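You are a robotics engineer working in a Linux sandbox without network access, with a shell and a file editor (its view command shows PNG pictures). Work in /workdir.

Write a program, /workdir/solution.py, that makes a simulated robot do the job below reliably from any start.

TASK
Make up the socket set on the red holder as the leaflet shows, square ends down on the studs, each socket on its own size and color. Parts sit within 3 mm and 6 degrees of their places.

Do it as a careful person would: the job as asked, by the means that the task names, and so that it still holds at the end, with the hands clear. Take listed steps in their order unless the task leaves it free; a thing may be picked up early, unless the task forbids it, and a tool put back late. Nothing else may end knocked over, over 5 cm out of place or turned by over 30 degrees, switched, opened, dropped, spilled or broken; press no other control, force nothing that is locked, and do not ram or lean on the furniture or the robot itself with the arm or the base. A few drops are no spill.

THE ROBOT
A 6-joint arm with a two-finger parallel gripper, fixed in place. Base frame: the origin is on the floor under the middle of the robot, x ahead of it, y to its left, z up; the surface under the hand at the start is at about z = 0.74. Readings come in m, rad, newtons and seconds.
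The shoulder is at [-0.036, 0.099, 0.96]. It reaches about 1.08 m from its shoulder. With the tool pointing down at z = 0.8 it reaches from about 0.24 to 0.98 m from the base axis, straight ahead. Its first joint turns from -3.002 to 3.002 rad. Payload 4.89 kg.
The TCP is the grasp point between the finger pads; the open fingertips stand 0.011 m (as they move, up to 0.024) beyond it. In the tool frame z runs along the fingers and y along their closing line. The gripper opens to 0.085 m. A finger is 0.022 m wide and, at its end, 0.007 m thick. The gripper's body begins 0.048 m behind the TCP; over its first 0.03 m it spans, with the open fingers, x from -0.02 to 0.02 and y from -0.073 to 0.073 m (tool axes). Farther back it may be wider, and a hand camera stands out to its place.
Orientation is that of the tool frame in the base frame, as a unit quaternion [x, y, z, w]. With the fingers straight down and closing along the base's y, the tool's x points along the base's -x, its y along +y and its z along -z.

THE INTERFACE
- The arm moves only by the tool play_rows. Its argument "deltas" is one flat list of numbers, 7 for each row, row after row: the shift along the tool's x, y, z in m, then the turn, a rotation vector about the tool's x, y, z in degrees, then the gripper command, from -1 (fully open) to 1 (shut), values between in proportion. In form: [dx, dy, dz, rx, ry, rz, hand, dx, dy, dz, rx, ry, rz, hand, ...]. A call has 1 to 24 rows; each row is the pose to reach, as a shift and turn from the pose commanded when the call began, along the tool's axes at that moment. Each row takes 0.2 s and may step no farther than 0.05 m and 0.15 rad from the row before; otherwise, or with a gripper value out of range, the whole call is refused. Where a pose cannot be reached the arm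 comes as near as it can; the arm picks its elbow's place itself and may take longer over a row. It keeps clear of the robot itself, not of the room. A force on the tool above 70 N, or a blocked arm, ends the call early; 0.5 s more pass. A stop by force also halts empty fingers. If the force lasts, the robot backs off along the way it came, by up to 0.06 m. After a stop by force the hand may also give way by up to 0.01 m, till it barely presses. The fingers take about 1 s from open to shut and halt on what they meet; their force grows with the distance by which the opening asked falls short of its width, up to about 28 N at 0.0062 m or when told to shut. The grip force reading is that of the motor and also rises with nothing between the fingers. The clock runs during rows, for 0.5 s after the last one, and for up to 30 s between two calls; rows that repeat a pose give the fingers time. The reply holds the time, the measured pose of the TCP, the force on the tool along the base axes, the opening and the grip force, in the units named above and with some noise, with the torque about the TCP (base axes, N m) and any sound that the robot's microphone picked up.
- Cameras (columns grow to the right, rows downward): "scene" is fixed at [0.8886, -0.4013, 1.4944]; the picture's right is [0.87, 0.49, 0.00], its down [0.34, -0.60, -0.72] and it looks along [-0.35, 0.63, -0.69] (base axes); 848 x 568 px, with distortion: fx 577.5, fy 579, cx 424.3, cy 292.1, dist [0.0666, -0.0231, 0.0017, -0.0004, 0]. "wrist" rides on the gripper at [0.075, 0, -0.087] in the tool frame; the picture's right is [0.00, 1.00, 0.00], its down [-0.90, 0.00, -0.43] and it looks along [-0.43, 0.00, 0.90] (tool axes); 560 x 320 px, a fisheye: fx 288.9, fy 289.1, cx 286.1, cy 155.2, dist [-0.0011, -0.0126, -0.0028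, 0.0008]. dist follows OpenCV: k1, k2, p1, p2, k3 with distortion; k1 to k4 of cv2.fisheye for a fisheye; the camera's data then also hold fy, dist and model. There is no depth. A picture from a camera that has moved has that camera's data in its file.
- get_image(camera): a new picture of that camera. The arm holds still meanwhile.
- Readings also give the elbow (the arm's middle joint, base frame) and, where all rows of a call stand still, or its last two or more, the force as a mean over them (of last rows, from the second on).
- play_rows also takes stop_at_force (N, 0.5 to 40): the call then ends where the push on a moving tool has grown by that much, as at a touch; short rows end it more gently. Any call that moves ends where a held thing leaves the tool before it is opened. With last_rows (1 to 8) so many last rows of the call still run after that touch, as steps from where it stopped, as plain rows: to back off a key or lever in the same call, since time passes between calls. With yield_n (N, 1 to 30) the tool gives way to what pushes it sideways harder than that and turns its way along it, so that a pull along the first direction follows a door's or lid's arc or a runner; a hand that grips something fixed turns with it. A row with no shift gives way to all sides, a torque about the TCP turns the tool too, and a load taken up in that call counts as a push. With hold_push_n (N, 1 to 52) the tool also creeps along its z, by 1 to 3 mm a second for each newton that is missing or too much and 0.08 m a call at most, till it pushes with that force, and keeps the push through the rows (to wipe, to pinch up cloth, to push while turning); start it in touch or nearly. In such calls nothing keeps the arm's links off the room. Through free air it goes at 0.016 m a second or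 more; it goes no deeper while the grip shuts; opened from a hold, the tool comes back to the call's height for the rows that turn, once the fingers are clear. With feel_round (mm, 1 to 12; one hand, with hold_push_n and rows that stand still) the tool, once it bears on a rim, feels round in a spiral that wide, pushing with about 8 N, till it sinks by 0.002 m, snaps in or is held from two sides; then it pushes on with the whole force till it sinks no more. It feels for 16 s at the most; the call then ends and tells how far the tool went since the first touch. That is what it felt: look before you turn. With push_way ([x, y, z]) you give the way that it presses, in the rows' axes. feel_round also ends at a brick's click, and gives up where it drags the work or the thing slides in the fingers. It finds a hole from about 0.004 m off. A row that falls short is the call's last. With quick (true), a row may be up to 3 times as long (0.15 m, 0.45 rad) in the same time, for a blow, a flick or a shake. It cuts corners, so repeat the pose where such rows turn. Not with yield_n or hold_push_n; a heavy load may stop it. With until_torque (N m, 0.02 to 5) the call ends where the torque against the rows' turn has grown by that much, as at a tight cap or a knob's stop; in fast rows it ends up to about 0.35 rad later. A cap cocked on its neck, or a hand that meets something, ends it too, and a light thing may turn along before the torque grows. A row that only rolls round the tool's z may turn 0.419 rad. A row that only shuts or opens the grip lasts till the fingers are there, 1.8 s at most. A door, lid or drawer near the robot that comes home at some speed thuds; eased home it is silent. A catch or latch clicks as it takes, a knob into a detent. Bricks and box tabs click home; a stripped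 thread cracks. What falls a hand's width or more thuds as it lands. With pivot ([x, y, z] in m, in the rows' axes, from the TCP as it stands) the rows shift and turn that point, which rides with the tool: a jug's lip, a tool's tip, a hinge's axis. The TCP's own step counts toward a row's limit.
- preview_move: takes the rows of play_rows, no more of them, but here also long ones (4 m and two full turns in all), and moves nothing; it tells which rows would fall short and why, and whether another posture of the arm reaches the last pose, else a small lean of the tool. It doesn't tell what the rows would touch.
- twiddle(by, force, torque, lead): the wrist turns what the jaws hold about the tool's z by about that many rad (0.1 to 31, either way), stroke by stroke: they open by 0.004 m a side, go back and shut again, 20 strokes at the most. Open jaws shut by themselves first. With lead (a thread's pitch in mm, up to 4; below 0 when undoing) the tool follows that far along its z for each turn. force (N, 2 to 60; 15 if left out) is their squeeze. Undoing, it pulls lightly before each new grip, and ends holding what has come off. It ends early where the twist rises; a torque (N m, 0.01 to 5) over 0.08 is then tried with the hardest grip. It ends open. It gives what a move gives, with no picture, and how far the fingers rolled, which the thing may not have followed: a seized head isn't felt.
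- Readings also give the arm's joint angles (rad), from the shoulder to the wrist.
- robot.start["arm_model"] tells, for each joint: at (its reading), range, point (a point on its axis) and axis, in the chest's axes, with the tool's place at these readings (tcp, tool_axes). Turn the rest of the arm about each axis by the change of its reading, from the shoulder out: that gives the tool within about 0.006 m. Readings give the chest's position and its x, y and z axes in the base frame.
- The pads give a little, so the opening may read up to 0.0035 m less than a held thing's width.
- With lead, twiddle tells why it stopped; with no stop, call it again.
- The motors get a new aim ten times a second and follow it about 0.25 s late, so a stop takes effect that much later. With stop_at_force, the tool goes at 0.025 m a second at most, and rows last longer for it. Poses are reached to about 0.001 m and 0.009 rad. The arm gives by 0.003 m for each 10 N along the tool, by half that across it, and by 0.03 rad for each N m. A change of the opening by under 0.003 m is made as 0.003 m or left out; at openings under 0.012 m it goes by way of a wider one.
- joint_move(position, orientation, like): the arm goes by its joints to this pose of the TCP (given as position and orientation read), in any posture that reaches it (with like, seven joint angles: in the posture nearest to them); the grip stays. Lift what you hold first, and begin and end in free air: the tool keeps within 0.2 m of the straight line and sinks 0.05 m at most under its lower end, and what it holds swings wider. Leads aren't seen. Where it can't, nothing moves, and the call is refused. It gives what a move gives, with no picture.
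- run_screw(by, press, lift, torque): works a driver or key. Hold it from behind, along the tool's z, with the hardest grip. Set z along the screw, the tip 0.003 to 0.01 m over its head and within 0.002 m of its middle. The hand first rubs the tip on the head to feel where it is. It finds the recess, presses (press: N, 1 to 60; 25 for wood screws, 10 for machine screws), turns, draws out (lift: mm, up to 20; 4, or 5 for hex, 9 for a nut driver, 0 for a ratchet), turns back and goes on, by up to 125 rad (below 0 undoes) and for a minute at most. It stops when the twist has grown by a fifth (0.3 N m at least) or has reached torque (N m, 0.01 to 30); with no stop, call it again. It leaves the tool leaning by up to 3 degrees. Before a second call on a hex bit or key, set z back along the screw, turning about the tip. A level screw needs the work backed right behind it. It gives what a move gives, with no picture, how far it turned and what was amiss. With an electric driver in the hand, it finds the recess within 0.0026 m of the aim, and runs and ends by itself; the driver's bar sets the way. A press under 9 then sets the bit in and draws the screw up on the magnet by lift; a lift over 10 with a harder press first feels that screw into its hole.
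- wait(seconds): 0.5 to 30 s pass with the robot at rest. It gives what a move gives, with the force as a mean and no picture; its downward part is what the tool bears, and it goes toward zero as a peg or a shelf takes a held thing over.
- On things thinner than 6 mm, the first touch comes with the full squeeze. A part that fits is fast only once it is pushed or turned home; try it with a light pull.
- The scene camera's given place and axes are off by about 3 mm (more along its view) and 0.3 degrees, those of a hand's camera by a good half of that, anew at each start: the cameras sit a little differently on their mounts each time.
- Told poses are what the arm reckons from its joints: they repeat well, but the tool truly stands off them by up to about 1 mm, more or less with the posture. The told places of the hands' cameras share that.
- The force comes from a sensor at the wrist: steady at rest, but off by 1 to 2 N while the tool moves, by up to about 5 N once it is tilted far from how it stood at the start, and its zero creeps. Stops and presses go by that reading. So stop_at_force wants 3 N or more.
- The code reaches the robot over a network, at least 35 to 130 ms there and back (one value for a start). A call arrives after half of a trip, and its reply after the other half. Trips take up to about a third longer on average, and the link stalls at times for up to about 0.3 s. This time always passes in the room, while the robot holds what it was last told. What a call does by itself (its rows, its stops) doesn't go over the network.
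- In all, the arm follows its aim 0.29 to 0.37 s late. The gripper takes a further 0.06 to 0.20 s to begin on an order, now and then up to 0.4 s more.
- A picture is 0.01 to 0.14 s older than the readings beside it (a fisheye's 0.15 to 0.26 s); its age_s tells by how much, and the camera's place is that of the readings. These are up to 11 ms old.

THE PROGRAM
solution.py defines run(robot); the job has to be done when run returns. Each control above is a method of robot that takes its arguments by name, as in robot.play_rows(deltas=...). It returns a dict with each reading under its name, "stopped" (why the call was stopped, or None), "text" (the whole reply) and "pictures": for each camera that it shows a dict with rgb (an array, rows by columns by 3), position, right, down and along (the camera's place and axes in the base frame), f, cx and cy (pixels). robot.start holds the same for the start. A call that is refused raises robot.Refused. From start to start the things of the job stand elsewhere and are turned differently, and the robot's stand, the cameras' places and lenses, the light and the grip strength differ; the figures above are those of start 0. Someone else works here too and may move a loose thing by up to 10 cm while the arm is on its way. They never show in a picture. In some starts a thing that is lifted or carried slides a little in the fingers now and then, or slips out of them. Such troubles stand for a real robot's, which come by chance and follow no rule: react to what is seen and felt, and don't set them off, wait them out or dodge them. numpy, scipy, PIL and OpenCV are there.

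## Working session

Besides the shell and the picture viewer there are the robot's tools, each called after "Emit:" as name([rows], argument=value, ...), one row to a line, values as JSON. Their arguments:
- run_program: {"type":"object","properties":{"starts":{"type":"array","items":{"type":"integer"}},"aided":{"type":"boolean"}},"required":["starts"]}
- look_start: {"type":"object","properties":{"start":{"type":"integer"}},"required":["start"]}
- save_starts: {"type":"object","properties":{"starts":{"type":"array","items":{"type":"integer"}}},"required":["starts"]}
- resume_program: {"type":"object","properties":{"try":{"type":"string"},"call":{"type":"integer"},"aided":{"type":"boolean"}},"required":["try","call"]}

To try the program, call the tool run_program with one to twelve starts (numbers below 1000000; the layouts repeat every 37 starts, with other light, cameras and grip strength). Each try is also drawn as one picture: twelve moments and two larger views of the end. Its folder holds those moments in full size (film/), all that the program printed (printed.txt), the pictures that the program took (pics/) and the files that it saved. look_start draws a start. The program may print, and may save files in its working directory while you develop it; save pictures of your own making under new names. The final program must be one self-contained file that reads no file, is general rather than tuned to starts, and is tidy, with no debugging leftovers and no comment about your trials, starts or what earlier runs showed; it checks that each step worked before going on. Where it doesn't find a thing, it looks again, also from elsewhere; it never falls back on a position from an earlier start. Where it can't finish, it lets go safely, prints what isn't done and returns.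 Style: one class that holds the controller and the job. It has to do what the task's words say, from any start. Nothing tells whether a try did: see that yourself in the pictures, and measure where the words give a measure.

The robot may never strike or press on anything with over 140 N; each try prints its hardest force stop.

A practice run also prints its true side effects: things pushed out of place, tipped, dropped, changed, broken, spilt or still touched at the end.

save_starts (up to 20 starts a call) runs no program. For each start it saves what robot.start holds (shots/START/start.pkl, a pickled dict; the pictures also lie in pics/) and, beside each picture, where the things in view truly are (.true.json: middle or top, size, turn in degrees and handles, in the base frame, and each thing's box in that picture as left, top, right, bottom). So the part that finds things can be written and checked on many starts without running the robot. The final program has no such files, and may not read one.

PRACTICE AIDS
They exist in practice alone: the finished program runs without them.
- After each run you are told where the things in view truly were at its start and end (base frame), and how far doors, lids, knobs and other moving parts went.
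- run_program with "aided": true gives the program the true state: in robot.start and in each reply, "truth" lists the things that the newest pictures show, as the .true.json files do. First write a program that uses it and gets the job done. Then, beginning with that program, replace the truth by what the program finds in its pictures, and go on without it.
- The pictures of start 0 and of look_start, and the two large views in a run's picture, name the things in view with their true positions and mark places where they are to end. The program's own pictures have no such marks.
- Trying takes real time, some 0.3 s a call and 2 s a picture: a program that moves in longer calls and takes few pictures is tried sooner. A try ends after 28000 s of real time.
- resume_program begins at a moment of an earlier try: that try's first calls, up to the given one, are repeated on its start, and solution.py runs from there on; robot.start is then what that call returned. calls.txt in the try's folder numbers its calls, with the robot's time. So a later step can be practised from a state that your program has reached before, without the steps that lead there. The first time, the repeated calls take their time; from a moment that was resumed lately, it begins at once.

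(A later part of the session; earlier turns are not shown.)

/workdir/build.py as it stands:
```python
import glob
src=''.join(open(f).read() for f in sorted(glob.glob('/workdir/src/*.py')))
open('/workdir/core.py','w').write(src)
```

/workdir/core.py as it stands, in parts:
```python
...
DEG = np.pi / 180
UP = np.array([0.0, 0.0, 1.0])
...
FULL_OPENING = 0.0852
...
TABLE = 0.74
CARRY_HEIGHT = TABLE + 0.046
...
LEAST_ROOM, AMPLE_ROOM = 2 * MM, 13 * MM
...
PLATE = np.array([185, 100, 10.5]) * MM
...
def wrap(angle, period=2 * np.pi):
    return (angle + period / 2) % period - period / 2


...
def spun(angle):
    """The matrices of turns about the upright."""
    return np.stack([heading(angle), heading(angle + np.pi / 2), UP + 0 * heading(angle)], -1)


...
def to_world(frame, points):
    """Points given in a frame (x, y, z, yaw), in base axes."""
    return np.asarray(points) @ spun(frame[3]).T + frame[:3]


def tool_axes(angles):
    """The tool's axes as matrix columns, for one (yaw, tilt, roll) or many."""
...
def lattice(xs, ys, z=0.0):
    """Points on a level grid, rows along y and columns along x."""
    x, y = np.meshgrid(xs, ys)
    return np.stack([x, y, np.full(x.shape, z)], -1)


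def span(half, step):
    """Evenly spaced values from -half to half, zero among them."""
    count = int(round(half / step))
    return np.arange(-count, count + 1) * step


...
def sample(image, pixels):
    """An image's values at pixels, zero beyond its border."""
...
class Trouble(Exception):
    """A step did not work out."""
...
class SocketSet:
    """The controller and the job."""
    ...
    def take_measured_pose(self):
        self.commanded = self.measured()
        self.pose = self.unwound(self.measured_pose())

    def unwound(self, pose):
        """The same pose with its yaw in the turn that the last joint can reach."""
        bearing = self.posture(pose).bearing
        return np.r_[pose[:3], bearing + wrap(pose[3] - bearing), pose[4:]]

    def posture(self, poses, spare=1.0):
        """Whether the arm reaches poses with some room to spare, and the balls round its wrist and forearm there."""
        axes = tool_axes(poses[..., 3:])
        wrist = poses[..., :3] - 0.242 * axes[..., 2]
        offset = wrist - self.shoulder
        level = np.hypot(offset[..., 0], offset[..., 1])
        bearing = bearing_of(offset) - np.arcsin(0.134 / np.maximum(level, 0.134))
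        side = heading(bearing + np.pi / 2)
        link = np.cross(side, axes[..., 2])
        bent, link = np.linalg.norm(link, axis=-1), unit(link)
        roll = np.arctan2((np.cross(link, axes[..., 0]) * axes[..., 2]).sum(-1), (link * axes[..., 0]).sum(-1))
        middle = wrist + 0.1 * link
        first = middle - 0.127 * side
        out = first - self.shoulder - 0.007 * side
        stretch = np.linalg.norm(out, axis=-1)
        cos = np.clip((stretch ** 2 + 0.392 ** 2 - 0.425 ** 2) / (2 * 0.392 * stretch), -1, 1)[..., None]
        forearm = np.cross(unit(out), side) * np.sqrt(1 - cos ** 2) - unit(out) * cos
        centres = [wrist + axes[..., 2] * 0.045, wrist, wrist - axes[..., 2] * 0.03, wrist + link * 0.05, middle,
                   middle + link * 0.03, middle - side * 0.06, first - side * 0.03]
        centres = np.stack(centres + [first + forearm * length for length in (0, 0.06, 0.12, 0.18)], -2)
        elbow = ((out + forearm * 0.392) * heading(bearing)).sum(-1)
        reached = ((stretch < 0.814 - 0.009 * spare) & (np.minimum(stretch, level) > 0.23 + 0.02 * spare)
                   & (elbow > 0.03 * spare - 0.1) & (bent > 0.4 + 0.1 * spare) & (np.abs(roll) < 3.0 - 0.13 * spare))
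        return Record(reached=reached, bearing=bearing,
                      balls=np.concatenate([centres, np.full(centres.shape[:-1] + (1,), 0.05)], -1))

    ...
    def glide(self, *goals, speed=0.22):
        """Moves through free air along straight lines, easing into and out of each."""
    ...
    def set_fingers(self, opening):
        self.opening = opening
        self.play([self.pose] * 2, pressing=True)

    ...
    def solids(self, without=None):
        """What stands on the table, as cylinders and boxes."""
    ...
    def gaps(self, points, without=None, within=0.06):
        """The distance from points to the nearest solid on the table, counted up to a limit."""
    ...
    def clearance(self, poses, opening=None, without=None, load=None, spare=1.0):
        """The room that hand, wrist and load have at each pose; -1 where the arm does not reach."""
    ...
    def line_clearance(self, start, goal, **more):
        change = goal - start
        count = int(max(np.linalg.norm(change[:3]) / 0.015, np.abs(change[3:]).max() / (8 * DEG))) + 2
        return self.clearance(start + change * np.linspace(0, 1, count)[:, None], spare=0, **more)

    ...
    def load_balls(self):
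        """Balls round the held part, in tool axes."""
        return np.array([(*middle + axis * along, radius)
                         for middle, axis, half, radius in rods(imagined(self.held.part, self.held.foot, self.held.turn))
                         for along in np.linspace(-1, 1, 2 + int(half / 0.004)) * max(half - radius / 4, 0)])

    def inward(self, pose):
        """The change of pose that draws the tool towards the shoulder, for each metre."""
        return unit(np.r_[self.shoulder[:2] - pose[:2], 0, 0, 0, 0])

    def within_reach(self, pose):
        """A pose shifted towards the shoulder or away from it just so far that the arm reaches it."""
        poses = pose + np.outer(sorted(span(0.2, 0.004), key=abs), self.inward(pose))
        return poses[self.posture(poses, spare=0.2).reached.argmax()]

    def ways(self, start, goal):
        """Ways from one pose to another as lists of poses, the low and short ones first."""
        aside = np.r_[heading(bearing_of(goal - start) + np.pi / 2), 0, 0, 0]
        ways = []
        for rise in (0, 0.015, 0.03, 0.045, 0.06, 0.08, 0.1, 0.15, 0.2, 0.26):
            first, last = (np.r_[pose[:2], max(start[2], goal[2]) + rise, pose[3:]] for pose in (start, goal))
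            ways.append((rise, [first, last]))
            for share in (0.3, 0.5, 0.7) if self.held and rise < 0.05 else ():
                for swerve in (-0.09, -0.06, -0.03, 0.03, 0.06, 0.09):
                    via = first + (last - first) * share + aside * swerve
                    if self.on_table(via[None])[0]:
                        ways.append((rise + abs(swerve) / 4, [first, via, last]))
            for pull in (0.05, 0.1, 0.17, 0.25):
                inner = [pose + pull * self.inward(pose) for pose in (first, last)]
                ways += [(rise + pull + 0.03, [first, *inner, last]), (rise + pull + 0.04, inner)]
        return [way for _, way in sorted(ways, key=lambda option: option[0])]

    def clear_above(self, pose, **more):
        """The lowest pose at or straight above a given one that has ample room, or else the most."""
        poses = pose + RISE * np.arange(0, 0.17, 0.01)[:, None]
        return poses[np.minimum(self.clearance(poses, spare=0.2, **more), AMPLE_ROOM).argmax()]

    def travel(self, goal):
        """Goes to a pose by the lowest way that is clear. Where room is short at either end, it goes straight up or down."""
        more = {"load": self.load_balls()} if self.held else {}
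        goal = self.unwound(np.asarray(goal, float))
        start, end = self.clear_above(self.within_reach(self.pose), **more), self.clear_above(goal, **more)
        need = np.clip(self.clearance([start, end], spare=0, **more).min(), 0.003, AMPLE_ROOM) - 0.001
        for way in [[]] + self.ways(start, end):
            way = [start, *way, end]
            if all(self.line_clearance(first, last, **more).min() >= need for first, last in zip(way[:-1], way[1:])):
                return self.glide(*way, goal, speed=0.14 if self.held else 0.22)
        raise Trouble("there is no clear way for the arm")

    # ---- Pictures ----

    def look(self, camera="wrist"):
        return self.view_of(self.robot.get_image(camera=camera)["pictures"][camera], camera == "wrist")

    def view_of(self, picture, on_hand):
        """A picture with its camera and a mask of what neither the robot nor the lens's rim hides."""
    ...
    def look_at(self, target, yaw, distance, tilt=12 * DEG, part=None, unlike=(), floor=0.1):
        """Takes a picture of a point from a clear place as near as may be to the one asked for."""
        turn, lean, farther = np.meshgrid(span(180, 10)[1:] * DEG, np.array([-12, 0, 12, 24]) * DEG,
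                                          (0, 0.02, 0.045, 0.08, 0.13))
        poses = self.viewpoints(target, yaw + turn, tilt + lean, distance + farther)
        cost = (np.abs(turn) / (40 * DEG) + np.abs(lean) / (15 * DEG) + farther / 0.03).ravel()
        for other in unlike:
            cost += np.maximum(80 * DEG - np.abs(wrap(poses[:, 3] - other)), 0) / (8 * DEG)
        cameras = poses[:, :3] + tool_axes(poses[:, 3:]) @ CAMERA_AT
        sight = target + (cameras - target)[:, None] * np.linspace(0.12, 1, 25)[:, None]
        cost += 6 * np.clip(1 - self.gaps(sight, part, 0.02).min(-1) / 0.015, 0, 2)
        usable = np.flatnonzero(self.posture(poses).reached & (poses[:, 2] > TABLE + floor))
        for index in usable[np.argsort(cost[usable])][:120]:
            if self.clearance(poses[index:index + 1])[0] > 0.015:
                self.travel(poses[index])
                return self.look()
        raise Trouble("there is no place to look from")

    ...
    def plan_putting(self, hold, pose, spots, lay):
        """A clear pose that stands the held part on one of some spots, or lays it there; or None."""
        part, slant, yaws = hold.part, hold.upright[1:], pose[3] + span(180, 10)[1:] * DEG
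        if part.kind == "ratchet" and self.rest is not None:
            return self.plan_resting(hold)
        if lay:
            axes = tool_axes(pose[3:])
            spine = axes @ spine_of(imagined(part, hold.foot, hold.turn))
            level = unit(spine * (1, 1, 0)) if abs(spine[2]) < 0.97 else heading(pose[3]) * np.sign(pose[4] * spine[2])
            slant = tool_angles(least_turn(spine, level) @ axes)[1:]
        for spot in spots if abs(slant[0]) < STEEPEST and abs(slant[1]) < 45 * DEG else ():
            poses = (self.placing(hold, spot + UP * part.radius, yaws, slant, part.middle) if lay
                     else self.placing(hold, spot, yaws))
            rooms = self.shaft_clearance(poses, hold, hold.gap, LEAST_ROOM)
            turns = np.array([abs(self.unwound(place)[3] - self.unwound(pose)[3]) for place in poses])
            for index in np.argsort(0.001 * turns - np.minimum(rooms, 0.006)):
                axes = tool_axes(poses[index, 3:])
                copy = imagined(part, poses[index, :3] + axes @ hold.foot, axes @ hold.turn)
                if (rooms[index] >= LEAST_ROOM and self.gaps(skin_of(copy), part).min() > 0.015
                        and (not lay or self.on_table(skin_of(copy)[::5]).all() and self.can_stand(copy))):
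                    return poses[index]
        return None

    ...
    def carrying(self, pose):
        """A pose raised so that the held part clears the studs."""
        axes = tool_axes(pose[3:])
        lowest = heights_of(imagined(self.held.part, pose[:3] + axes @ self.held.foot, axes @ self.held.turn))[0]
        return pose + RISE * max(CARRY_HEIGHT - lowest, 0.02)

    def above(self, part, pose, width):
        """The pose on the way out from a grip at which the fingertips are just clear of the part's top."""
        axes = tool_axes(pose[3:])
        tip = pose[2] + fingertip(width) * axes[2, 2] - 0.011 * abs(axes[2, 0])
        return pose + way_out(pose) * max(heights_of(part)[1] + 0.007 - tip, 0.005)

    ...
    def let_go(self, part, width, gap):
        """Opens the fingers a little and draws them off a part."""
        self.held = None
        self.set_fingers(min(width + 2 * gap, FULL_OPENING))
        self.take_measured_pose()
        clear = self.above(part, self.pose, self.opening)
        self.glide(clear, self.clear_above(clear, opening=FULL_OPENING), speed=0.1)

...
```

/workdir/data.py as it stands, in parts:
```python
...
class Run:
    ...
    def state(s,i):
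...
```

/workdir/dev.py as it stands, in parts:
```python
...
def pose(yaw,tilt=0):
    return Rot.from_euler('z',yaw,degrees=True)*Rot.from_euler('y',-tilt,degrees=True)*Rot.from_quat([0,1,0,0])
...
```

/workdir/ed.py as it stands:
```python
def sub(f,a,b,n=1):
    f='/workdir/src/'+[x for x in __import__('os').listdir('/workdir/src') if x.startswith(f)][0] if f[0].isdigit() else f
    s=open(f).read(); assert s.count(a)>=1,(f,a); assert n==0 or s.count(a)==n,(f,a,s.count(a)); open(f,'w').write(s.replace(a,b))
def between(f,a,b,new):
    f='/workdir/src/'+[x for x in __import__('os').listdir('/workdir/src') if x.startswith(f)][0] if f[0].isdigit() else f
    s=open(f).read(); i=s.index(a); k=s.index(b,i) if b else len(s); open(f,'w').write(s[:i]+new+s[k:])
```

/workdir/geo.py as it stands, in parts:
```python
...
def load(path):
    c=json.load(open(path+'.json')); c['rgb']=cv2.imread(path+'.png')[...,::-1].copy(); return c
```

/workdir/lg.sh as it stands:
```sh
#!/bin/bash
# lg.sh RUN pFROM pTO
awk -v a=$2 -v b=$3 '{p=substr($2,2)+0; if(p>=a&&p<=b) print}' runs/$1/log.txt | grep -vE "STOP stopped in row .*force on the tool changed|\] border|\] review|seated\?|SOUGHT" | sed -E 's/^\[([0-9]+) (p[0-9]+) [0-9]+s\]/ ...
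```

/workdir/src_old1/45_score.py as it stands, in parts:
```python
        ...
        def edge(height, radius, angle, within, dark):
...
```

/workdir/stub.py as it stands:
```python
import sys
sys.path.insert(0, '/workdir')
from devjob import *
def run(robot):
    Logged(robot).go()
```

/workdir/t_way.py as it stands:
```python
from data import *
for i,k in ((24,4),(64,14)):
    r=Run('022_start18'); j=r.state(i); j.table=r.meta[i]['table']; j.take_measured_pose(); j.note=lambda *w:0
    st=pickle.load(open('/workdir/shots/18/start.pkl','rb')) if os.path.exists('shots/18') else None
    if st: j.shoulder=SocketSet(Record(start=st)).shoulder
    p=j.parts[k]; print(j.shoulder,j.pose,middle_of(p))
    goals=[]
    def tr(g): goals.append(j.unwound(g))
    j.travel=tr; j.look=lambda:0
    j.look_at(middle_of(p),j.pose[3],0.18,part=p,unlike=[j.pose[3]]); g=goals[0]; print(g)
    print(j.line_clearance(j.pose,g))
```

Emit:
resume_program(try="020_start0", call=159)

```text
start 0: the program ran to its end; ended at 436 s after 0 calls; force stops 0; side effects: none; picture: runs/024_start0/film.png
truly, at the start (base frame, m): socket holder middle [0.588, 0.249, 0.759], turned -46.0 degrees; red banded socket middle [0.386, 0.398, 0.759], turned 59.0 degrees; red banded deep socket middle [0.787, 0.053, 0.779], turned 122.0 degrees; orange banded socket middle [0.663, -0.124, 0.759], turned -12.0 degrees; orange banded deep socket middle [0.762, 0.002, 0.779], turned 21.0 degrees; yellow banded socket middle [0.4, 0.493, 0.759], turned 73.0 degrees; yellow banded deep socket middle [0.442, 0.091, 0.779], turned -120.0 degrees; green banded socket middle [0.358, 0.534, 0.759], turned 96.0 degrees; green banded deep socket middle [0.46, 0.544, 0.779], turned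 130.0 degrees; blue banded socket middle [0.817, 0.092, 0.759], turned 146.0 degrees; blue banded deep socket middle [0.255, 0.292, 0.779], turned 102.0 degrees; purple banded socket middle [0.902, 0.159, 0.759], turned 135.0 degrees; purple banded deep socket middle [0.353, 0.355, 0.779], turned -51.0 degrees; white banded socket middle [0.887, 0.024, 0.759], turned -68.0 degrees; white banded deep socket middle [0.605, 0.43, 0.779], turned 139.0 degrees; square drive adapter middle [0.525, 0.504, 0.759], turned 154.0 degrees
truly, at the end (base frame, m): socket holder middle [0.588, 0.249, 0.759], turned -46.0 degrees; red banded deep socket middle [0.528, 0.402, 0.791], turned 137.0 degrees; orange banded socket middle [0.663, -0.124, 0.759], turned -12.0 degrees; orange banded deep socket middle [0.554, 0.375, 0.791], turned 47.0 degrees; yellow banded deep socket middle [0.582, 0.347, 0.791], turned -43.0 degrees; green banded deep socket middle [0.61, 0.318, 0.791], turned 137.0 degrees; blue banded socket middle [0.817, 0.092, 0.759], turned 146.0 degrees; blue banded deep socket middle [0.64, 0.287, 0.791], turned 46.0 degrees; purple banded socket middle [0.902, 0.159, 0.759], turned 135.0 degrees; purple banded deep socket middle [0.673, 0.254, 0.791], turned -43.0 degrees; white banded socket middle [0.887, 0.024, 0.759], turned -68.0 degrees; white banded deep socket middle [0.708, 0.218, 0.791], turned -134.0 degrees; square drive adapter middle [0.525, 0.504, 0.759], turned 154.0 degrees; short extension middle [0.736, -0.093, 0.778], turned 63.0 degrees; half inch ratchet middle [0.463, 0.157, 0.762], turned -41.0 degrees; leaflet middle [0.784, 0.445, 0.873], turned -45.0 degrees
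time_s: 436.3
position: [0.708, 0.2178, 0.8258]
orientation: [0.939, -0.345, 0.003, 0.0]
contact_force: [-0.1, 0.0, -0.1]
mean force: [-0.05, 0.04, -0.5]
wrist_torque: [0.01, -0.02, -0.01]
gripper_width: 0.0424
grip_force: 0.0
joint angles: [0.127, 0.642, 0.0, 1.566, 2.211, 1.573, -2.311]
elbow: [0.311, 0.0389, 1.3]
joints allow a turn about the tool's z of: [5.236, -0.698]
chest position: [0.0002, -0.0, 0.96]
chest axes: [[1.0, 0.0, 0.0], [0.0, 1.0, 0.0], [0.0, 0.0, 1.0]]
```

```bash
cd /workdir && ./lg.sh 021_start0 32 33 120 | head -14; sed -n 150,163p runs/020_start0/calls.txt | tr '\n' ';'
```

```text
142 p32 inspect 0.821 [0.368 -0.465 0.]
142 p32 true-mine [1.1 1.6 -0.1] tilt 0 yaw 3
142 p32 pick [0.604 0.428 0.803] [46. -0. 0.] w 0.0372 room 0.04 gap 0.005
145 p32 grip white deep socket 0.0368
149 p33 held true-mine [-0.5 1.2 0.] tilt 0
151 p33 press 7.5 [0. 0. 6.] 0 -0.1 [2.5 1.1 1.1]
152 p33 press 7.6 [0. 0. 7.5] 8 -0.55 [2.2 1.9 -2.2]
153 p33 press 7.4 [0. 0. 7.5] -8 0.53 [3.4 1. -3.1]
153 p33 caught? deep 10.8
154 p33 press 2.3 [0. 0. 0.5] 0 -0.2 [2.7 1.2 0.8]
155 p33 press 0.6 [0. 0. -4.7] 0 -0.06 [2.6 -0.1 7.8]
150 410.9 s play_rows;151 417.5 s play_rows;152 420.2 s play_rows;153 420.3 s get_image;154 423.4 s play_rows;155 426.1 s play_rows;156 428.5 s play_rows;157 431.6 s play_rows;158 434.1 s play_rows;159 436.3 s play_rows;160 438.2 s play_rows;161 439.4 s play_rows;162 441.7 s play_rows;163 446.5 s play_rows;
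```

```bash
cd /workdir && cat > solution.py <<'EOF'
def run(robot):
    print(' '.join(robot.start['text'].split('\n')[:7]))
    for _ in range(3):
        r=robot.play_rows(deltas=[0.,0,0,0,0,0,0.0094]*2); print(' '.join(r['text'].split('\n')[:7]))
EOF
```

```text
(no output)
```

Emit:
resume_program(try="020_start0", call=158)

```text
start 0: the program ran to its end; ended at 439 s after 3 calls; force stops 0; side effects: none; picture: runs/025_start0/film.png
truly, at the start (base frame, m): socket holder middle [0.588, 0.249, 0.759], turned -46.0 degrees; red banded socket middle [0.386, 0.398, 0.759], turned 59.0 degrees; red banded deep socket middle [0.787, 0.053, 0.779], turned 122.0 degrees; orange banded socket middle [0.663, -0.124, 0.759], turned -12.0 degrees; orange banded deep socket middle [0.762, 0.002, 0.779], turned 21.0 degrees; yellow banded socket middle [0.4, 0.493, 0.759], turned 73.0 degrees; yellow banded deep socket middle [0.442, 0.091, 0.779], turned -120.0 degrees; green banded socket middle [0.358, 0.534, 0.759], turned 96.0 degrees; green banded deep socket middle [0.46, 0.544, 0.779], turned 130.0 degrees; blue banded socket middle [0.817, 0.092, 0.759], turned 146.0 degrees; blue banded deep socket middle [0.255, 0.292, 0.779], turned 102.0 degrees; purple banded socket middle [0.902, 0.159, 0.759], turned 135.0 degrees; purple banded deep socket middle [0.353, 0.355, 0.779], turned -51.0 degrees; white banded socket middle [0.887, 0.024, 0.759], turned -68.0 degrees; white banded deep socket middle [0.605, 0.43, 0.779], turned 139.0 degrees; square drive adapter middle [0.525, 0.504, 0.759], turned 154.0 degrees
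truly, at the end (base frame, m): socket holder middle [0.588, 0.249, 0.759], turned -46.0 degrees; red banded deep socket middle [0.528, 0.402, 0.791], turned 137.0 degrees; orange banded socket middle [0.663, -0.124, 0.759], turned -12.0 degrees; orange banded deep socket middle [0.554, 0.375, 0.791], turned 47.0 degrees; yellow banded deep socket middle [0.582, 0.347, 0.791], turned -43.0 degrees; green banded deep socket middle [0.61, 0.318, 0.791], turned 137.0 degrees; blue banded socket middle [0.817, 0.092, 0.759], turned 146.0 degrees; blue banded deep socket middle [0.64, 0.287, 0.791], turned 46.0 degrees; purple banded socket middle [0.902, 0.159, 0.759], turned 135.0 degrees; purple banded deep socket middle [0.673, 0.254, 0.791], turned -43.0 degrees; white banded socket middle [0.887, 0.024, 0.759], turned -68.0 degrees; white banded deep socket middle [0.708, 0.218, 0.791], turned -134.0 degrees; square drive adapter middle [0.525, 0.504, 0.759], turned 154.0 degrees; short extension middle [0.736, -0.093, 0.778], turned 63.0 degrees; half inch ratchet middle [0.463, 0.157, 0.762], turned -41.0 degrees; leaflet middle [0.784, 0.445, 0.873], turned -45.0 degrees
time_s: 434.1 position: [0.708, 0.2177, 0.8258] orientation: [0.939, -0.345, 0.003, 0.0] contact_force: [-1.6, -1.0, 16.7] mean force: [-1.41, -0.84, 16.68] wrist_torque: [-0.07, 0.06, 0.11] gripper_width: 0.0368
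time_s: 436.3 position: [0.708, 0.2178, 0.8258] orientation: [0.939, -0.345, 0.003, 0.0] contact_force: [0.0, 0.0, 0.0] mean force: [-0.05, 0.04, -0.52] wrist_torque: [0.01, -0.02, -0.02] gripper_width: 0.0424
time_s: 437.4 position: [0.708, 0.2178, 0.8258] orientation: [0.939, -0.345, 0.003, 0.0] contact_force: [-0.1, 0.2, 0.0] mean force: [-0.05, 0.05, 0.08] wrist_torque: [-0.01, -0.03, -0.01] gripper_width: 0.0424
time_s: 438.5 position: [0.708, 0.2178, 0.8258] orientation: [0.939, -0.345, 0.003, 0.0] contact_force: [-0.1, 0.0, 0.0] mean force: [-0.04, 0.04, 0.1] wrist_torque: [0.01, -0.02, -0.01] gripper_width: 0.0424
```

```bash
cd /workdir && cat > /tmp/e.py <<'EOF'
from ed import *
sub('70','''        self.set_fingers(min(width + 2 * gap, FULL_OPENING))
        self.take_measured_pose()
''','''        self.set_fingers(min(width + 2 * gap, FULL_OPENING))
''')
EOF
python /tmp/e.py; python build.py; cat > t_carry.py <<'EOF'
"dry run of each carry: the way, and how exposed it is"
from data import *
import re,sys,time
from multiprocessing import Pool
def one(run):
    r=Run(run); out=[]; L=open(r.d+'/log.txt').read().split('\n'); sh=SocketSet(Record(start=pickle.load(open(f"shots/{int(run.split('start')[1])%37}/start.pkl",'rb')))).shoulder
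    for i,m in enumerate(r.meta):
        if not m['held'] or m['stage'].startswith('seek') or r.meta[i-1]['held']: continue
        j=r.state(i); j.shoulder=sh; j.table=m['table']; j.note=lambda *w:0; j.take_measured_pose(); goal=j.pose.copy(); h=j.held; j.opening=0.0
        f,t,_=r.meta[i-1]['parts'][m['held']['part']]
        if h.part.kind=='ratchet': continue
        j.pose=j.carrying(j.unwound(h.pose)); way=[j.pose]; j.glide=lambda *g,speed=0: way.extend(g); t0=time.time()
        try: j.travel(goal)
        except Trouble as e: print(run,i,e); continue
        t0=time.time()-t0
        P=np.vstack([a+(b-a)*np.linspace(0,1,n+1)[1:,None] for a,b in zip(way[:-1],way[1:]) for n in [int(max(np.linalg.norm((b-a)[:3])/0.028,np.abs((b-a)[3:]).sum()/0.13)*4)] if n])
        F=P[:,:3]+tool_axes(P[:,3:])@h.foot; G=F*(1,1,0)+UP*(TABLE+0.022)
        j.holder,H=None,j.holder; loose=j.gaps(G,None,0.05)<h.part.radius+0.005; j.holder=H
        out.append((run,h.part.kind,(F-H[:3])@spun(H[3]),loose,t0))
    return out
if __name__=='__main__':
    runs=[os.path.basename(d) for d in sorted(glob.glob('runs/021*')+glob.glob('runs/022*'))]
    res=sum(Pool(2).map(one,runs),[]); im=np.full((1000,1200,3),255,np.uint8)
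    for kind,oy in (('deep',0),('short',1),('adapter',2),('extension',2)):
        a=[x for x in res if x[1]==kind]; F=np.vstack([x[2] for x in a]); lo=np.concatenate([x[3] for x in a])
        print(kind,len(a),'s/carry',round(len(F)/len(a)*0.05,1),'h>60',(F[:,2]>0.06).mean().round(2),'h>90',(F[:,2]>0.09).mean().round(2),'over things',lo.mean().round(2),'over things at front',(lo&(F[:,1]<-0.09)).mean().round(3),'cpu',round(max(x[4] for x in a),1))
        px=lambda p:(int(600+p[0]*1000*1.1),int(oy*333+150-p[1]*1000*0.7))
        cv2.rectangle(im,px(-PLATE),px(PLATE),(200,200,255),2)
        for x in a:
            for p,l in zip(x[2],x[3]): cv2.circle(im,px(p),1,(0,0,255) if l else (255,0,0) if p[2]>0.06 else (0,150,0),-1)
    cv2.imwrite('v/a.png',im)
EOF
python t_carry.py
```

```text
deep 126 s/carry 3.4 h>60 0.53 h>90 0.38 over things 0.14 over things at front 0.027 cpu 3.6
short 126 s/carry 2.2 h>60 0.53 h>90 0.07 over things 0.13 over things at front 0.012 cpu 2.9
adapter 17 s/carry 3.6 h>60 0.96 h>90 0.05 over things 0.38 over things at front 0.04 cpu 2.1
extension 18 s/carry 2.0 h>60 0.0 h>90 0.0 over things 0.0 over things at front 0.0 cpu 0.2
```

View /workdir/v/a.png

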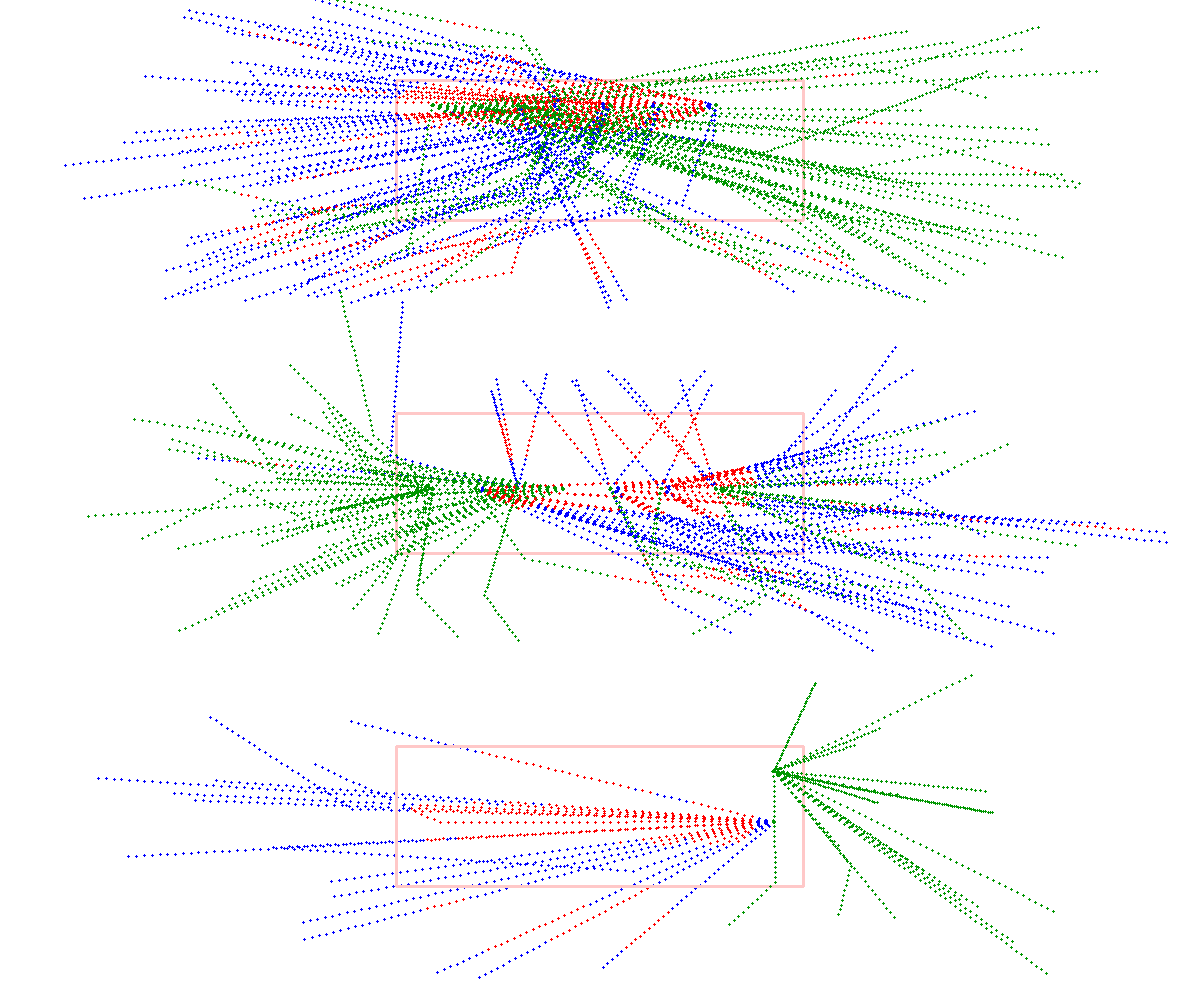

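```bash
cd /workdir && cat > /tmp/e.py <<'EOF'
from ed import *
between('20','    def ways(self','    def clear_above','''    def ways(self, start, goal):
        """Ways from one pose to another as lists of poses, the low and short ones first."""
        ways = []
        for rise in (0, 0.015, 0.03, 0.045, 0.06, 0.08, 0.1, 0.15, 0.2, 0.26):
            first, last = (np.r_[pose[:2], max(start[2], goal[2]) + rise, pose[3:]] for pose in (start, goal))
            ways.append((rise, [first, last]))
            for pull in (0.05, 0.1, 0.17, 0.25, -0.05, -0.1, -0.17):
                inner = [pose + pull * self.inward(pose) for pose in (first, last)]
                ways += [(rise + abs(pull) + 0.03, [first, *inner, last]), (rise + abs(pull) + 0.04, inner)]
        return [[]] + [way for _, way in sorted(ways, key=lambda option: option[0])]

    def safest_corners(self, start, goal):
        """The corners of the way on which a fall of the held part would do least harm.

        It keeps over even ground, clear of tall things and back from the table's edge.
        """
        step, bench = 0.004, self.bench()

        def cells(points):
            return (points[..., :2] - bench[:2]) @ spun(bench[3])[:2, :2] / step + (175, 100)

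        def disc(radius):
            return cv2.getStructuringElement(cv2.MORPH_ELLIPSE, (2 * round(radius / step) + 1,) * 2)

        def harm_along(first, last):
            points = np.linspace(*np.broadcast_arrays(cells(first), cells(last)), 50, axis=-2)
            return sample(harm, points).mean(-1) * np.linalg.norm(last - first, axis=-1)

        (cylinders, boxes), tops, radius = self.solids(), np.zeros((201, 351), np.float32), self.held.part.radius
        for corners in sorted([*map(rod_corners, cylinders), *map(box_corners, boxes)], key=lambda box: box[:, 2].max()):
            cv2.fillConvexPoly(tops, cv2.convexHull(np.round(cells(corners)).astype(np.int32)), corners[:, 2].max() - TABLE)
        uneven = cv2.morphologyEx(tops, cv2.MORPH_GRADIENT, disc(radius)) > 0.005
        rise = np.maximum(cv2.dilate(tops, disc(radius + AMPLE_ROOM + step)) + AMPLE_ROOM + TABLE - CARRY_HEIGHT, 0)
        back = (np.arange(len(tops))[:, None] - cells(self.table)[:, 1].min()) * step
        harm = np.float32((1 + 1.5 * uneven + rise / 0.012) * (1 + 4 * np.exp(-back / 0.08)))
        firsts = np.vstack([start[:3], to_world(bench, lattice(span(0.45, 0.02), span(0.22, 0.02)).reshape(-1, 3))])[:, :2]
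        seconds = to_world(np.r_[goal[:3], bench[3]], lattice(span(0.072, 0.012), span(0.072, 0.012)).reshape(-1, 3))[:, :2]
        total = (harm_along(start[:2], firsts)[:, None] + harm_along(firsts[:, None], seconds)
                 + harm_along(seconds, goal[:2]))
        first, second = np.unravel_index(total.argmin(), total.shape)
        places = np.array([start[:2], firsts[first], seconds[second], goal[:2]])
        lengths = np.r_[0, np.cumsum(np.linalg.norm(np.diff(places, axis=0), axis=1))]
        return np.hstack([places, start[2:] + np.outer(lengths / lengths[-1], goal[2:] - start[2:])])

''')
between('20','    def travel(self',None,'''    def route(self, goal):
        """The poses of the lowest clear way to a pose, or None. It leaves and enters tight places from above."""
        more = {"load": self.load_balls()} if self.held else {}
        goal = self.unwound(np.asarray(goal, float))
        start, end = self.clear_above(self.within_reach(self.pose), **more), self.clear_above(goal, **more)
        need = np.clip(self.clearance([start, end], spare=0, **more).min(), 0.003, AMPLE_ROOM) - 0.001

        def is_clear(way):
            return all(self.line_clearance(*leg, **more).min() >= need for leg in zip(way[:-1], way[1:]))

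        ways = self.ways(start, end)
        if self.held and self.held.part.kind != "ratchet" and np.linalg.norm((end - start)[:2]) > 0.05:
            corners, low = self.safest_corners(start, end), []
            for leg in zip(corners[:-1], corners[1:]):
                levels = [[np.r_[pose[:2], goal[2] + rise, pose[3:]] for pose in leg] for rise in np.arange(12) * 0.01]
                low += next(filter(is_clear, levels), levels[-1])
            ways.insert(0, low)
        return next(([start, *way, end, goal] for way in ways if is_clear([start, *way, end])), None)

    def travel(self, goal, route=None):
        route = route or self.route(goal)
        if route is None:
            raise Trouble("there is no clear way for the arm")
        self.glide(*route, speed=0.14 if self.held else 0.22)
''')
sub('30','''        for index in usable[np.argsort(cost[usable])][:120]:
            if self.clearance(poses[index:index + 1])[0] > 0.015:
                self.travel(poses[index])
                return self.look()
''','''        clear = (pose for pose in poses[usable[np.argsort(cost[usable])][:120]] if self.clearance([pose])[0] > 0.015)
        for pose, _ in zip(clear, range(8)):
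            if route := self.route(pose):
                self.travel(pose, route)
                return self.look()
''')
sub('30','''        for other in unlike:''','''        cost += np.abs([self.unwound(pose)[3] - self.pose[3] for pose in poses]) / (600 * DEG)
        for other in unlike:''')
EOF
python /tmp/e.py; python build.py; grep -n "self.table = " core.py; python t_carry.py
```

```text
651:        self.holder = self.leaflet = self.rest = self.table = self.held = None
1376:        self.table = cv2.convexHull(np.float32(points + [middle_of(part) for part in self.placed()])[:, :2].copy())multiprocessing.pool.RemoteTraceback: 
"""
Traceback (most recent call last):
  File "/workdir/t_carry.py", line 13, in one
    try: j.travel(goal)
         ~~~~~~~~^^^^^^
  File "/workdir/core.py", line 916, in travel
    route = route or self.route(goal)
                     ~~~~~~~~~~^^^^^^
  File "/workdir/core.py", line 908, in route
    corners, low = self.safest_corners(start, end), []
                   ~~~~~~~~~~~~~~~~~~~^^^^^^^^^^^^
  File "/workdir/core.py", line 880, in safest_corners
    back = (np.arange(len(tops))[:, None] - cells(self.table)[:, 1].min()) * step
                                            ~~~~~~~~~~~~~~~~~^^^^^^
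IndexError: index 1 is out of bounds for axis 1 with size 1
"""

The above exception was the direct cause of the following exception:

Traceback (most recent call last):
  File "/workdir/t_carry.py", line 23, in <module>
    res=sum(Pool(2).map(one,runs),[]); im=np.full((1000,1200,3),255,np.uint8)
            ~~~~~~~~~~~^^^^^^^^^^
IndexError: index 1 is out of bounds for axis 1 with size 1
```

View /workdir/v/a.png

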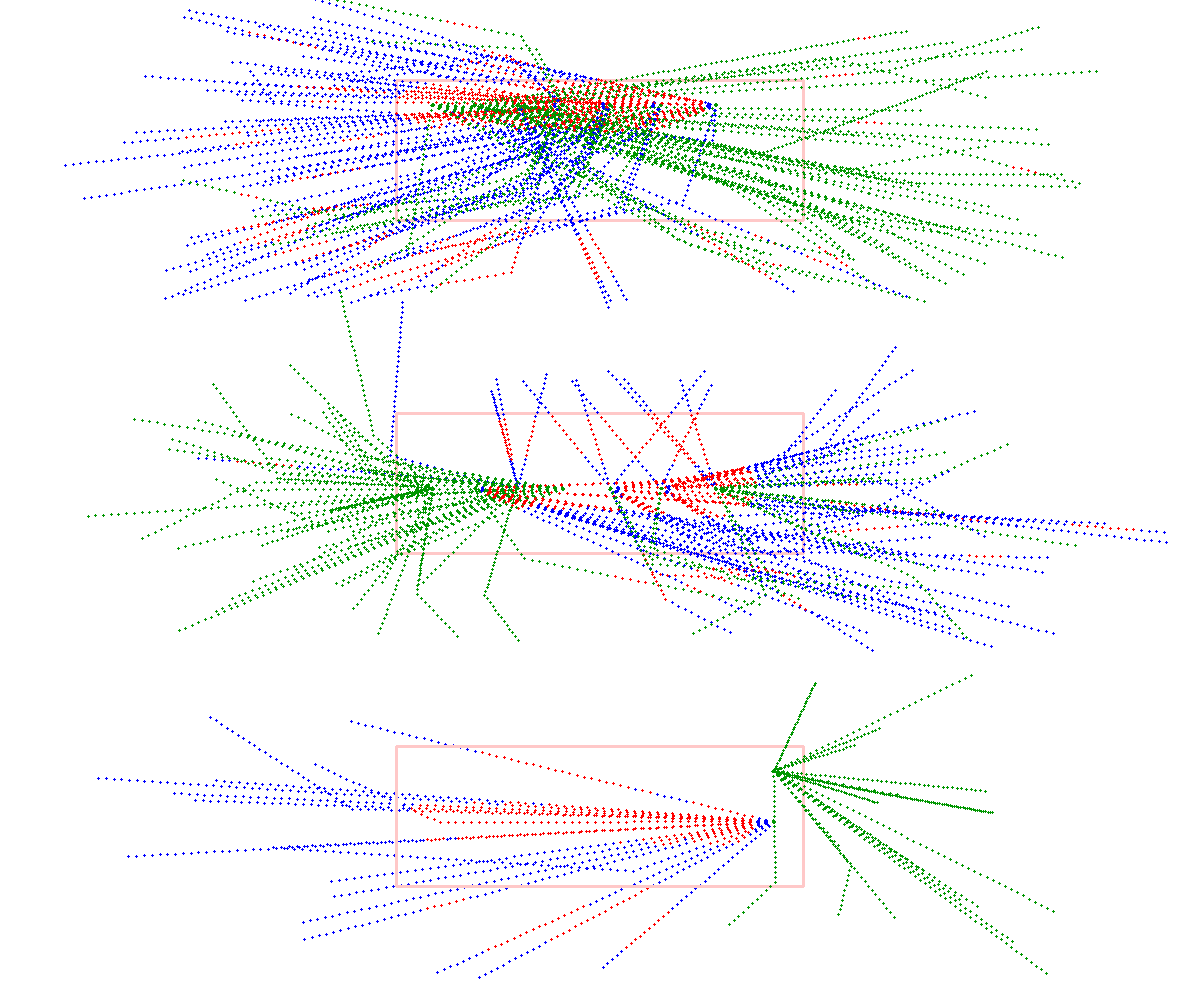

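```bash
cd /workdir && cat > /tmp/e.py <<'EOF'
from ed import *
sub('20','cells(self.table)[:, 1].min()','cells(self.table)[..., 1].min()')
between('20','    def unwound(','    def posture','''    def unwound(self, poses):
        """The same poses with their yaws in the turn that the last joint can reach."""
        poses = np.array(poses, float)
        bearing = self.posture(poses).bearing
        poses[..., 3] = bearing + wrap(poses[..., 3] - bearing)
        return poses

''')
sub('30','np.abs([self.unwound(pose)[3] - self.pose[3] for pose in poses])','np.abs(self.unwound(poses)[:, 3] - self.pose[3])')
sub('70','turns = np.array([abs(self.unwound(place)[3] - self.unwound(pose)[3]) for place in poses])','turns = np.abs(self.unwound(poses)[:, 3] - self.unwound(pose)[3])')
sub('20','goal = self.unwound(np.asarray(goal, float))','goal = self.unwound(goal)')
EOF
python /tmp/e.py; python build.py; python t_carry.py
```

```text
deep 126 s/carry 3.6 h>60 0.12 h>90 0.03 over things 0.03 over things at front 0.003 cpu 1.2
short 126 s/carry 2.3 h>60 0.33 h>90 0.02 over things 0.04 over things at front 0.002 cpu 0.9
adapter 17 s/carry 3.9 h>60 0.44 h>90 0.05 over things 0.07 over things at front 0.008 cpu 0.9
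extension 18 s/carry 2.0 h>60 0.0 h>90 0.0 over things 0.0 over things at front 0.0 cpu 0.8
```

View /workdir/v/a.png

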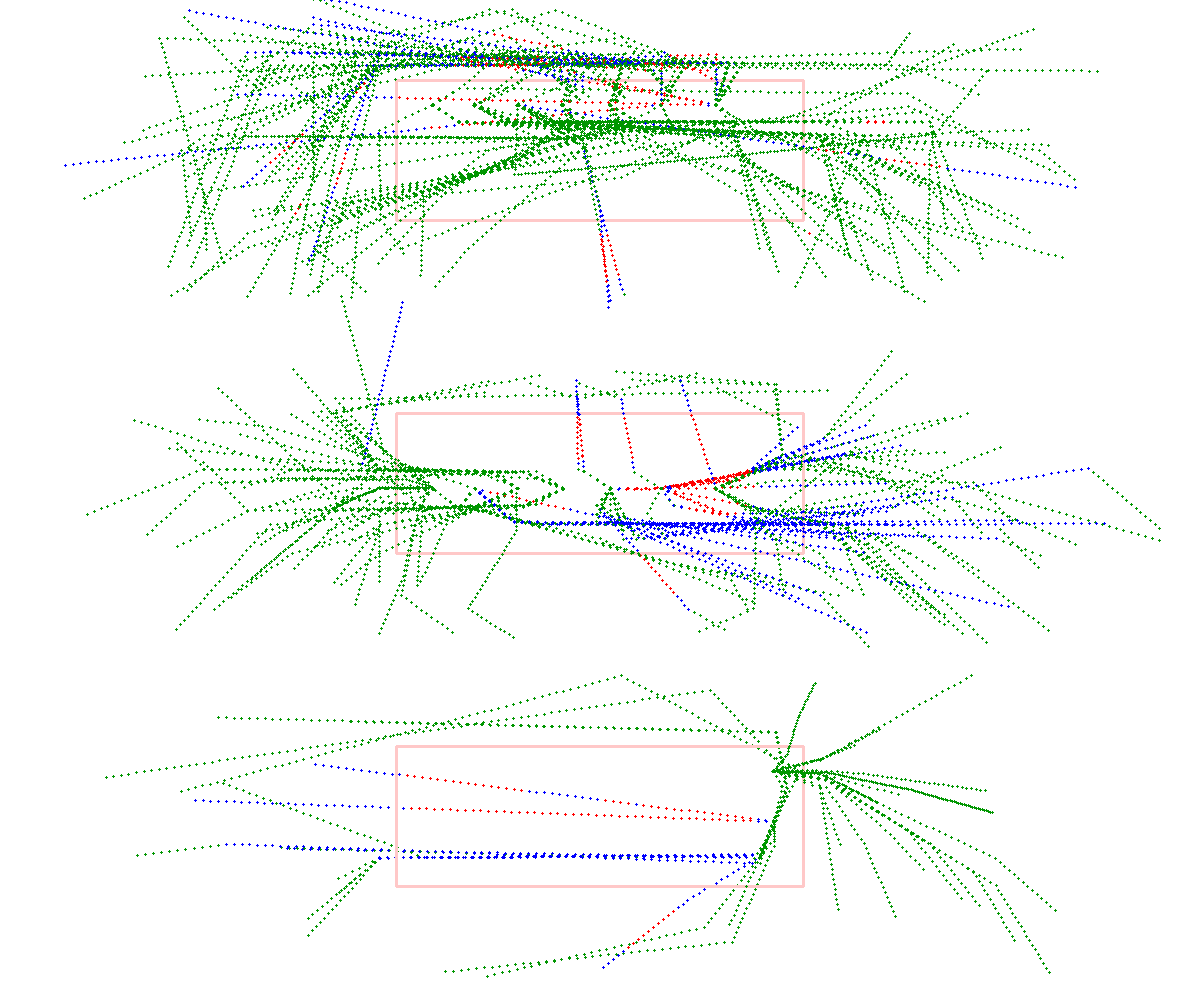

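```bash
cd /workdir && cat > /tmp/e.py <<'EOF'
from ed import *
sub('20','''        harm = np.float32((1 + 1.5 * uneven + rise / 0.012) * (1 + 4 * np.exp(-back / 0.08)))''','''        cramped = np.clip((0.13 - step * cv2.distanceTransform(np.uint8(tops < 0.15), cv2.DIST_L2, 5)) / 0.05, 0, 1)
        harm = np.float32((1 + 1.5 * uneven + rise / 0.012 + 3 * cramped) * (1 + 4 * np.exp(-back / 0.08)))''')
sub('20','It keeps over even ground, clear of tall things and back from the table\'s edge.','It keeps over even ground, clear of tall things, off the leaflet and back from the table\'s edge.')
EOF
python /tmp/e.py; python build.py; python t_carry.py; sed -i 's/j.travel=tr; j.look=lambda:0/j.glide=lambda *g,speed=0: goals.append(g[-1]) or print(np.array(g)); j.look=lambda:0/' t_way.py; python t_way.py 2>&1 | grep -v "^ *\[* *-*[01]\.0* *-*[01]\.[0 ]" | head -20
```

```text
deep 126 s/carry 3.5 h>60 0.04 h>90 0.0 over things 0.01 over things at front 0.004 cpu 1.3
short 126 s/carry 2.3 h>60 0.35 h>90 0.04 over things 0.05 over things at front 0.002 cpu 1.1
adapter 17 s/carry 3.9 h>60 0.53 h>90 0.0 over things 0.01 over things at front 0.008 cpu 0.9
extension 18 s/carry 2.0 h>60 0.0 h>90 0.0 over things 0.0 over things at front 0.0 cpu 0.9
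[0.06 0.   0.96] [ 0.284  0.243  0.856  2.612  0.206 -0.002] [0.268 0.254 0.779]
[[ 0.284  0.243  0.856  2.612  0.206 -0.002]
 [ 0.284  0.243  0.856  2.612  0.206 -0.002]
 [ 0.318  0.28   0.856  2.612  0.206 -0.002]
 [ 0.311  0.307  0.856 -2.275  0.209  0.   ]
 [ 0.28   0.268  0.856 -2.275  0.209  0.   ]
 [ 0.28   0.268  0.852 -2.275  0.209  0.   ]
 [ 0.28   0.268  0.852 -2.275  0.209  0.   ]]
[ 0.28   0.268  0.852 -2.275  0.209  0.   ]
[ 0.04   0.04   0.038  0.036  0.034 -1.    -1.    -1.    -1.    -1.    -1.    -1.    -1.    -1.    -1.    -1.    -1.    -1.    -1.    -1.    -1.    -1.     0.03   0.029  0.028  0.027  0.027  0.027
  0.027  0.028  0.028  0.03   0.031  0.032  0.034  0.036  0.038]
[0.06 0.   0.96] [ 0.358  0.135  0.852  2.18   0.209 -0.002] [0.342 0.159 0.759]
[[ 0.358  0.135  0.852  2.18   0.209 -0.002]
 [ 0.358  0.135  0.852  2.18   0.209 -0.002]
 [ 0.404  0.155  0.852  2.18   0.209 -0.002]
 [ 0.41   0.201  0.852 -2.532  0.209  0.   ]
 [ 0.366  0.176  0.852 -2.532  0.209  0.   ]
 [ 0.366  0.176  0.848 -2.532  0.209  0.   ]
 [ 0.366  0.176  0.848 -2.532  0.209  0.   ]]
[ 0.366  0.176  0.848 -2.532  0.209  0.   ]
```

View /workdir/v/a.png

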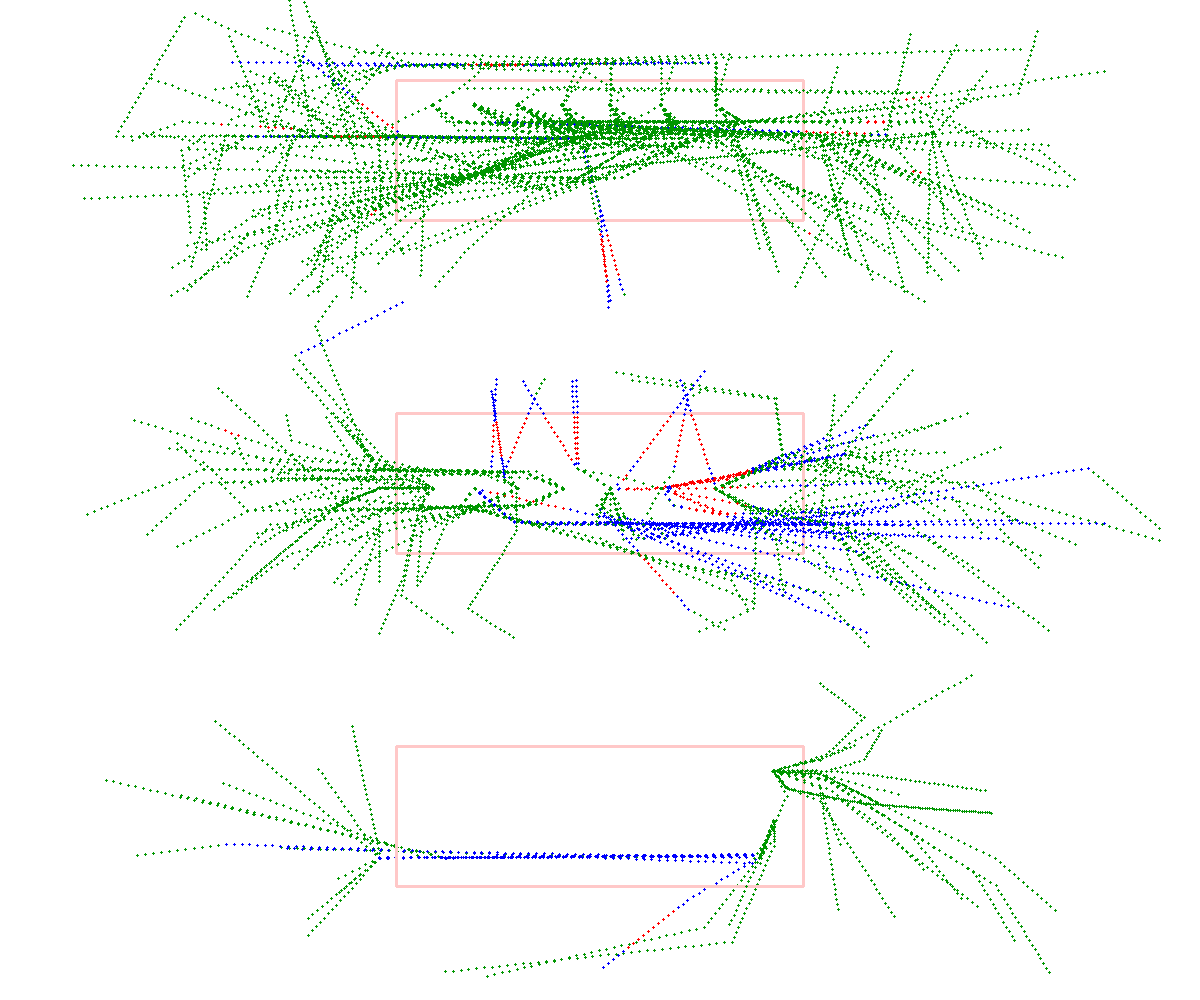

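```bash
cd /workdir && cp stub.py solution.py
```

```text
(no output)
```

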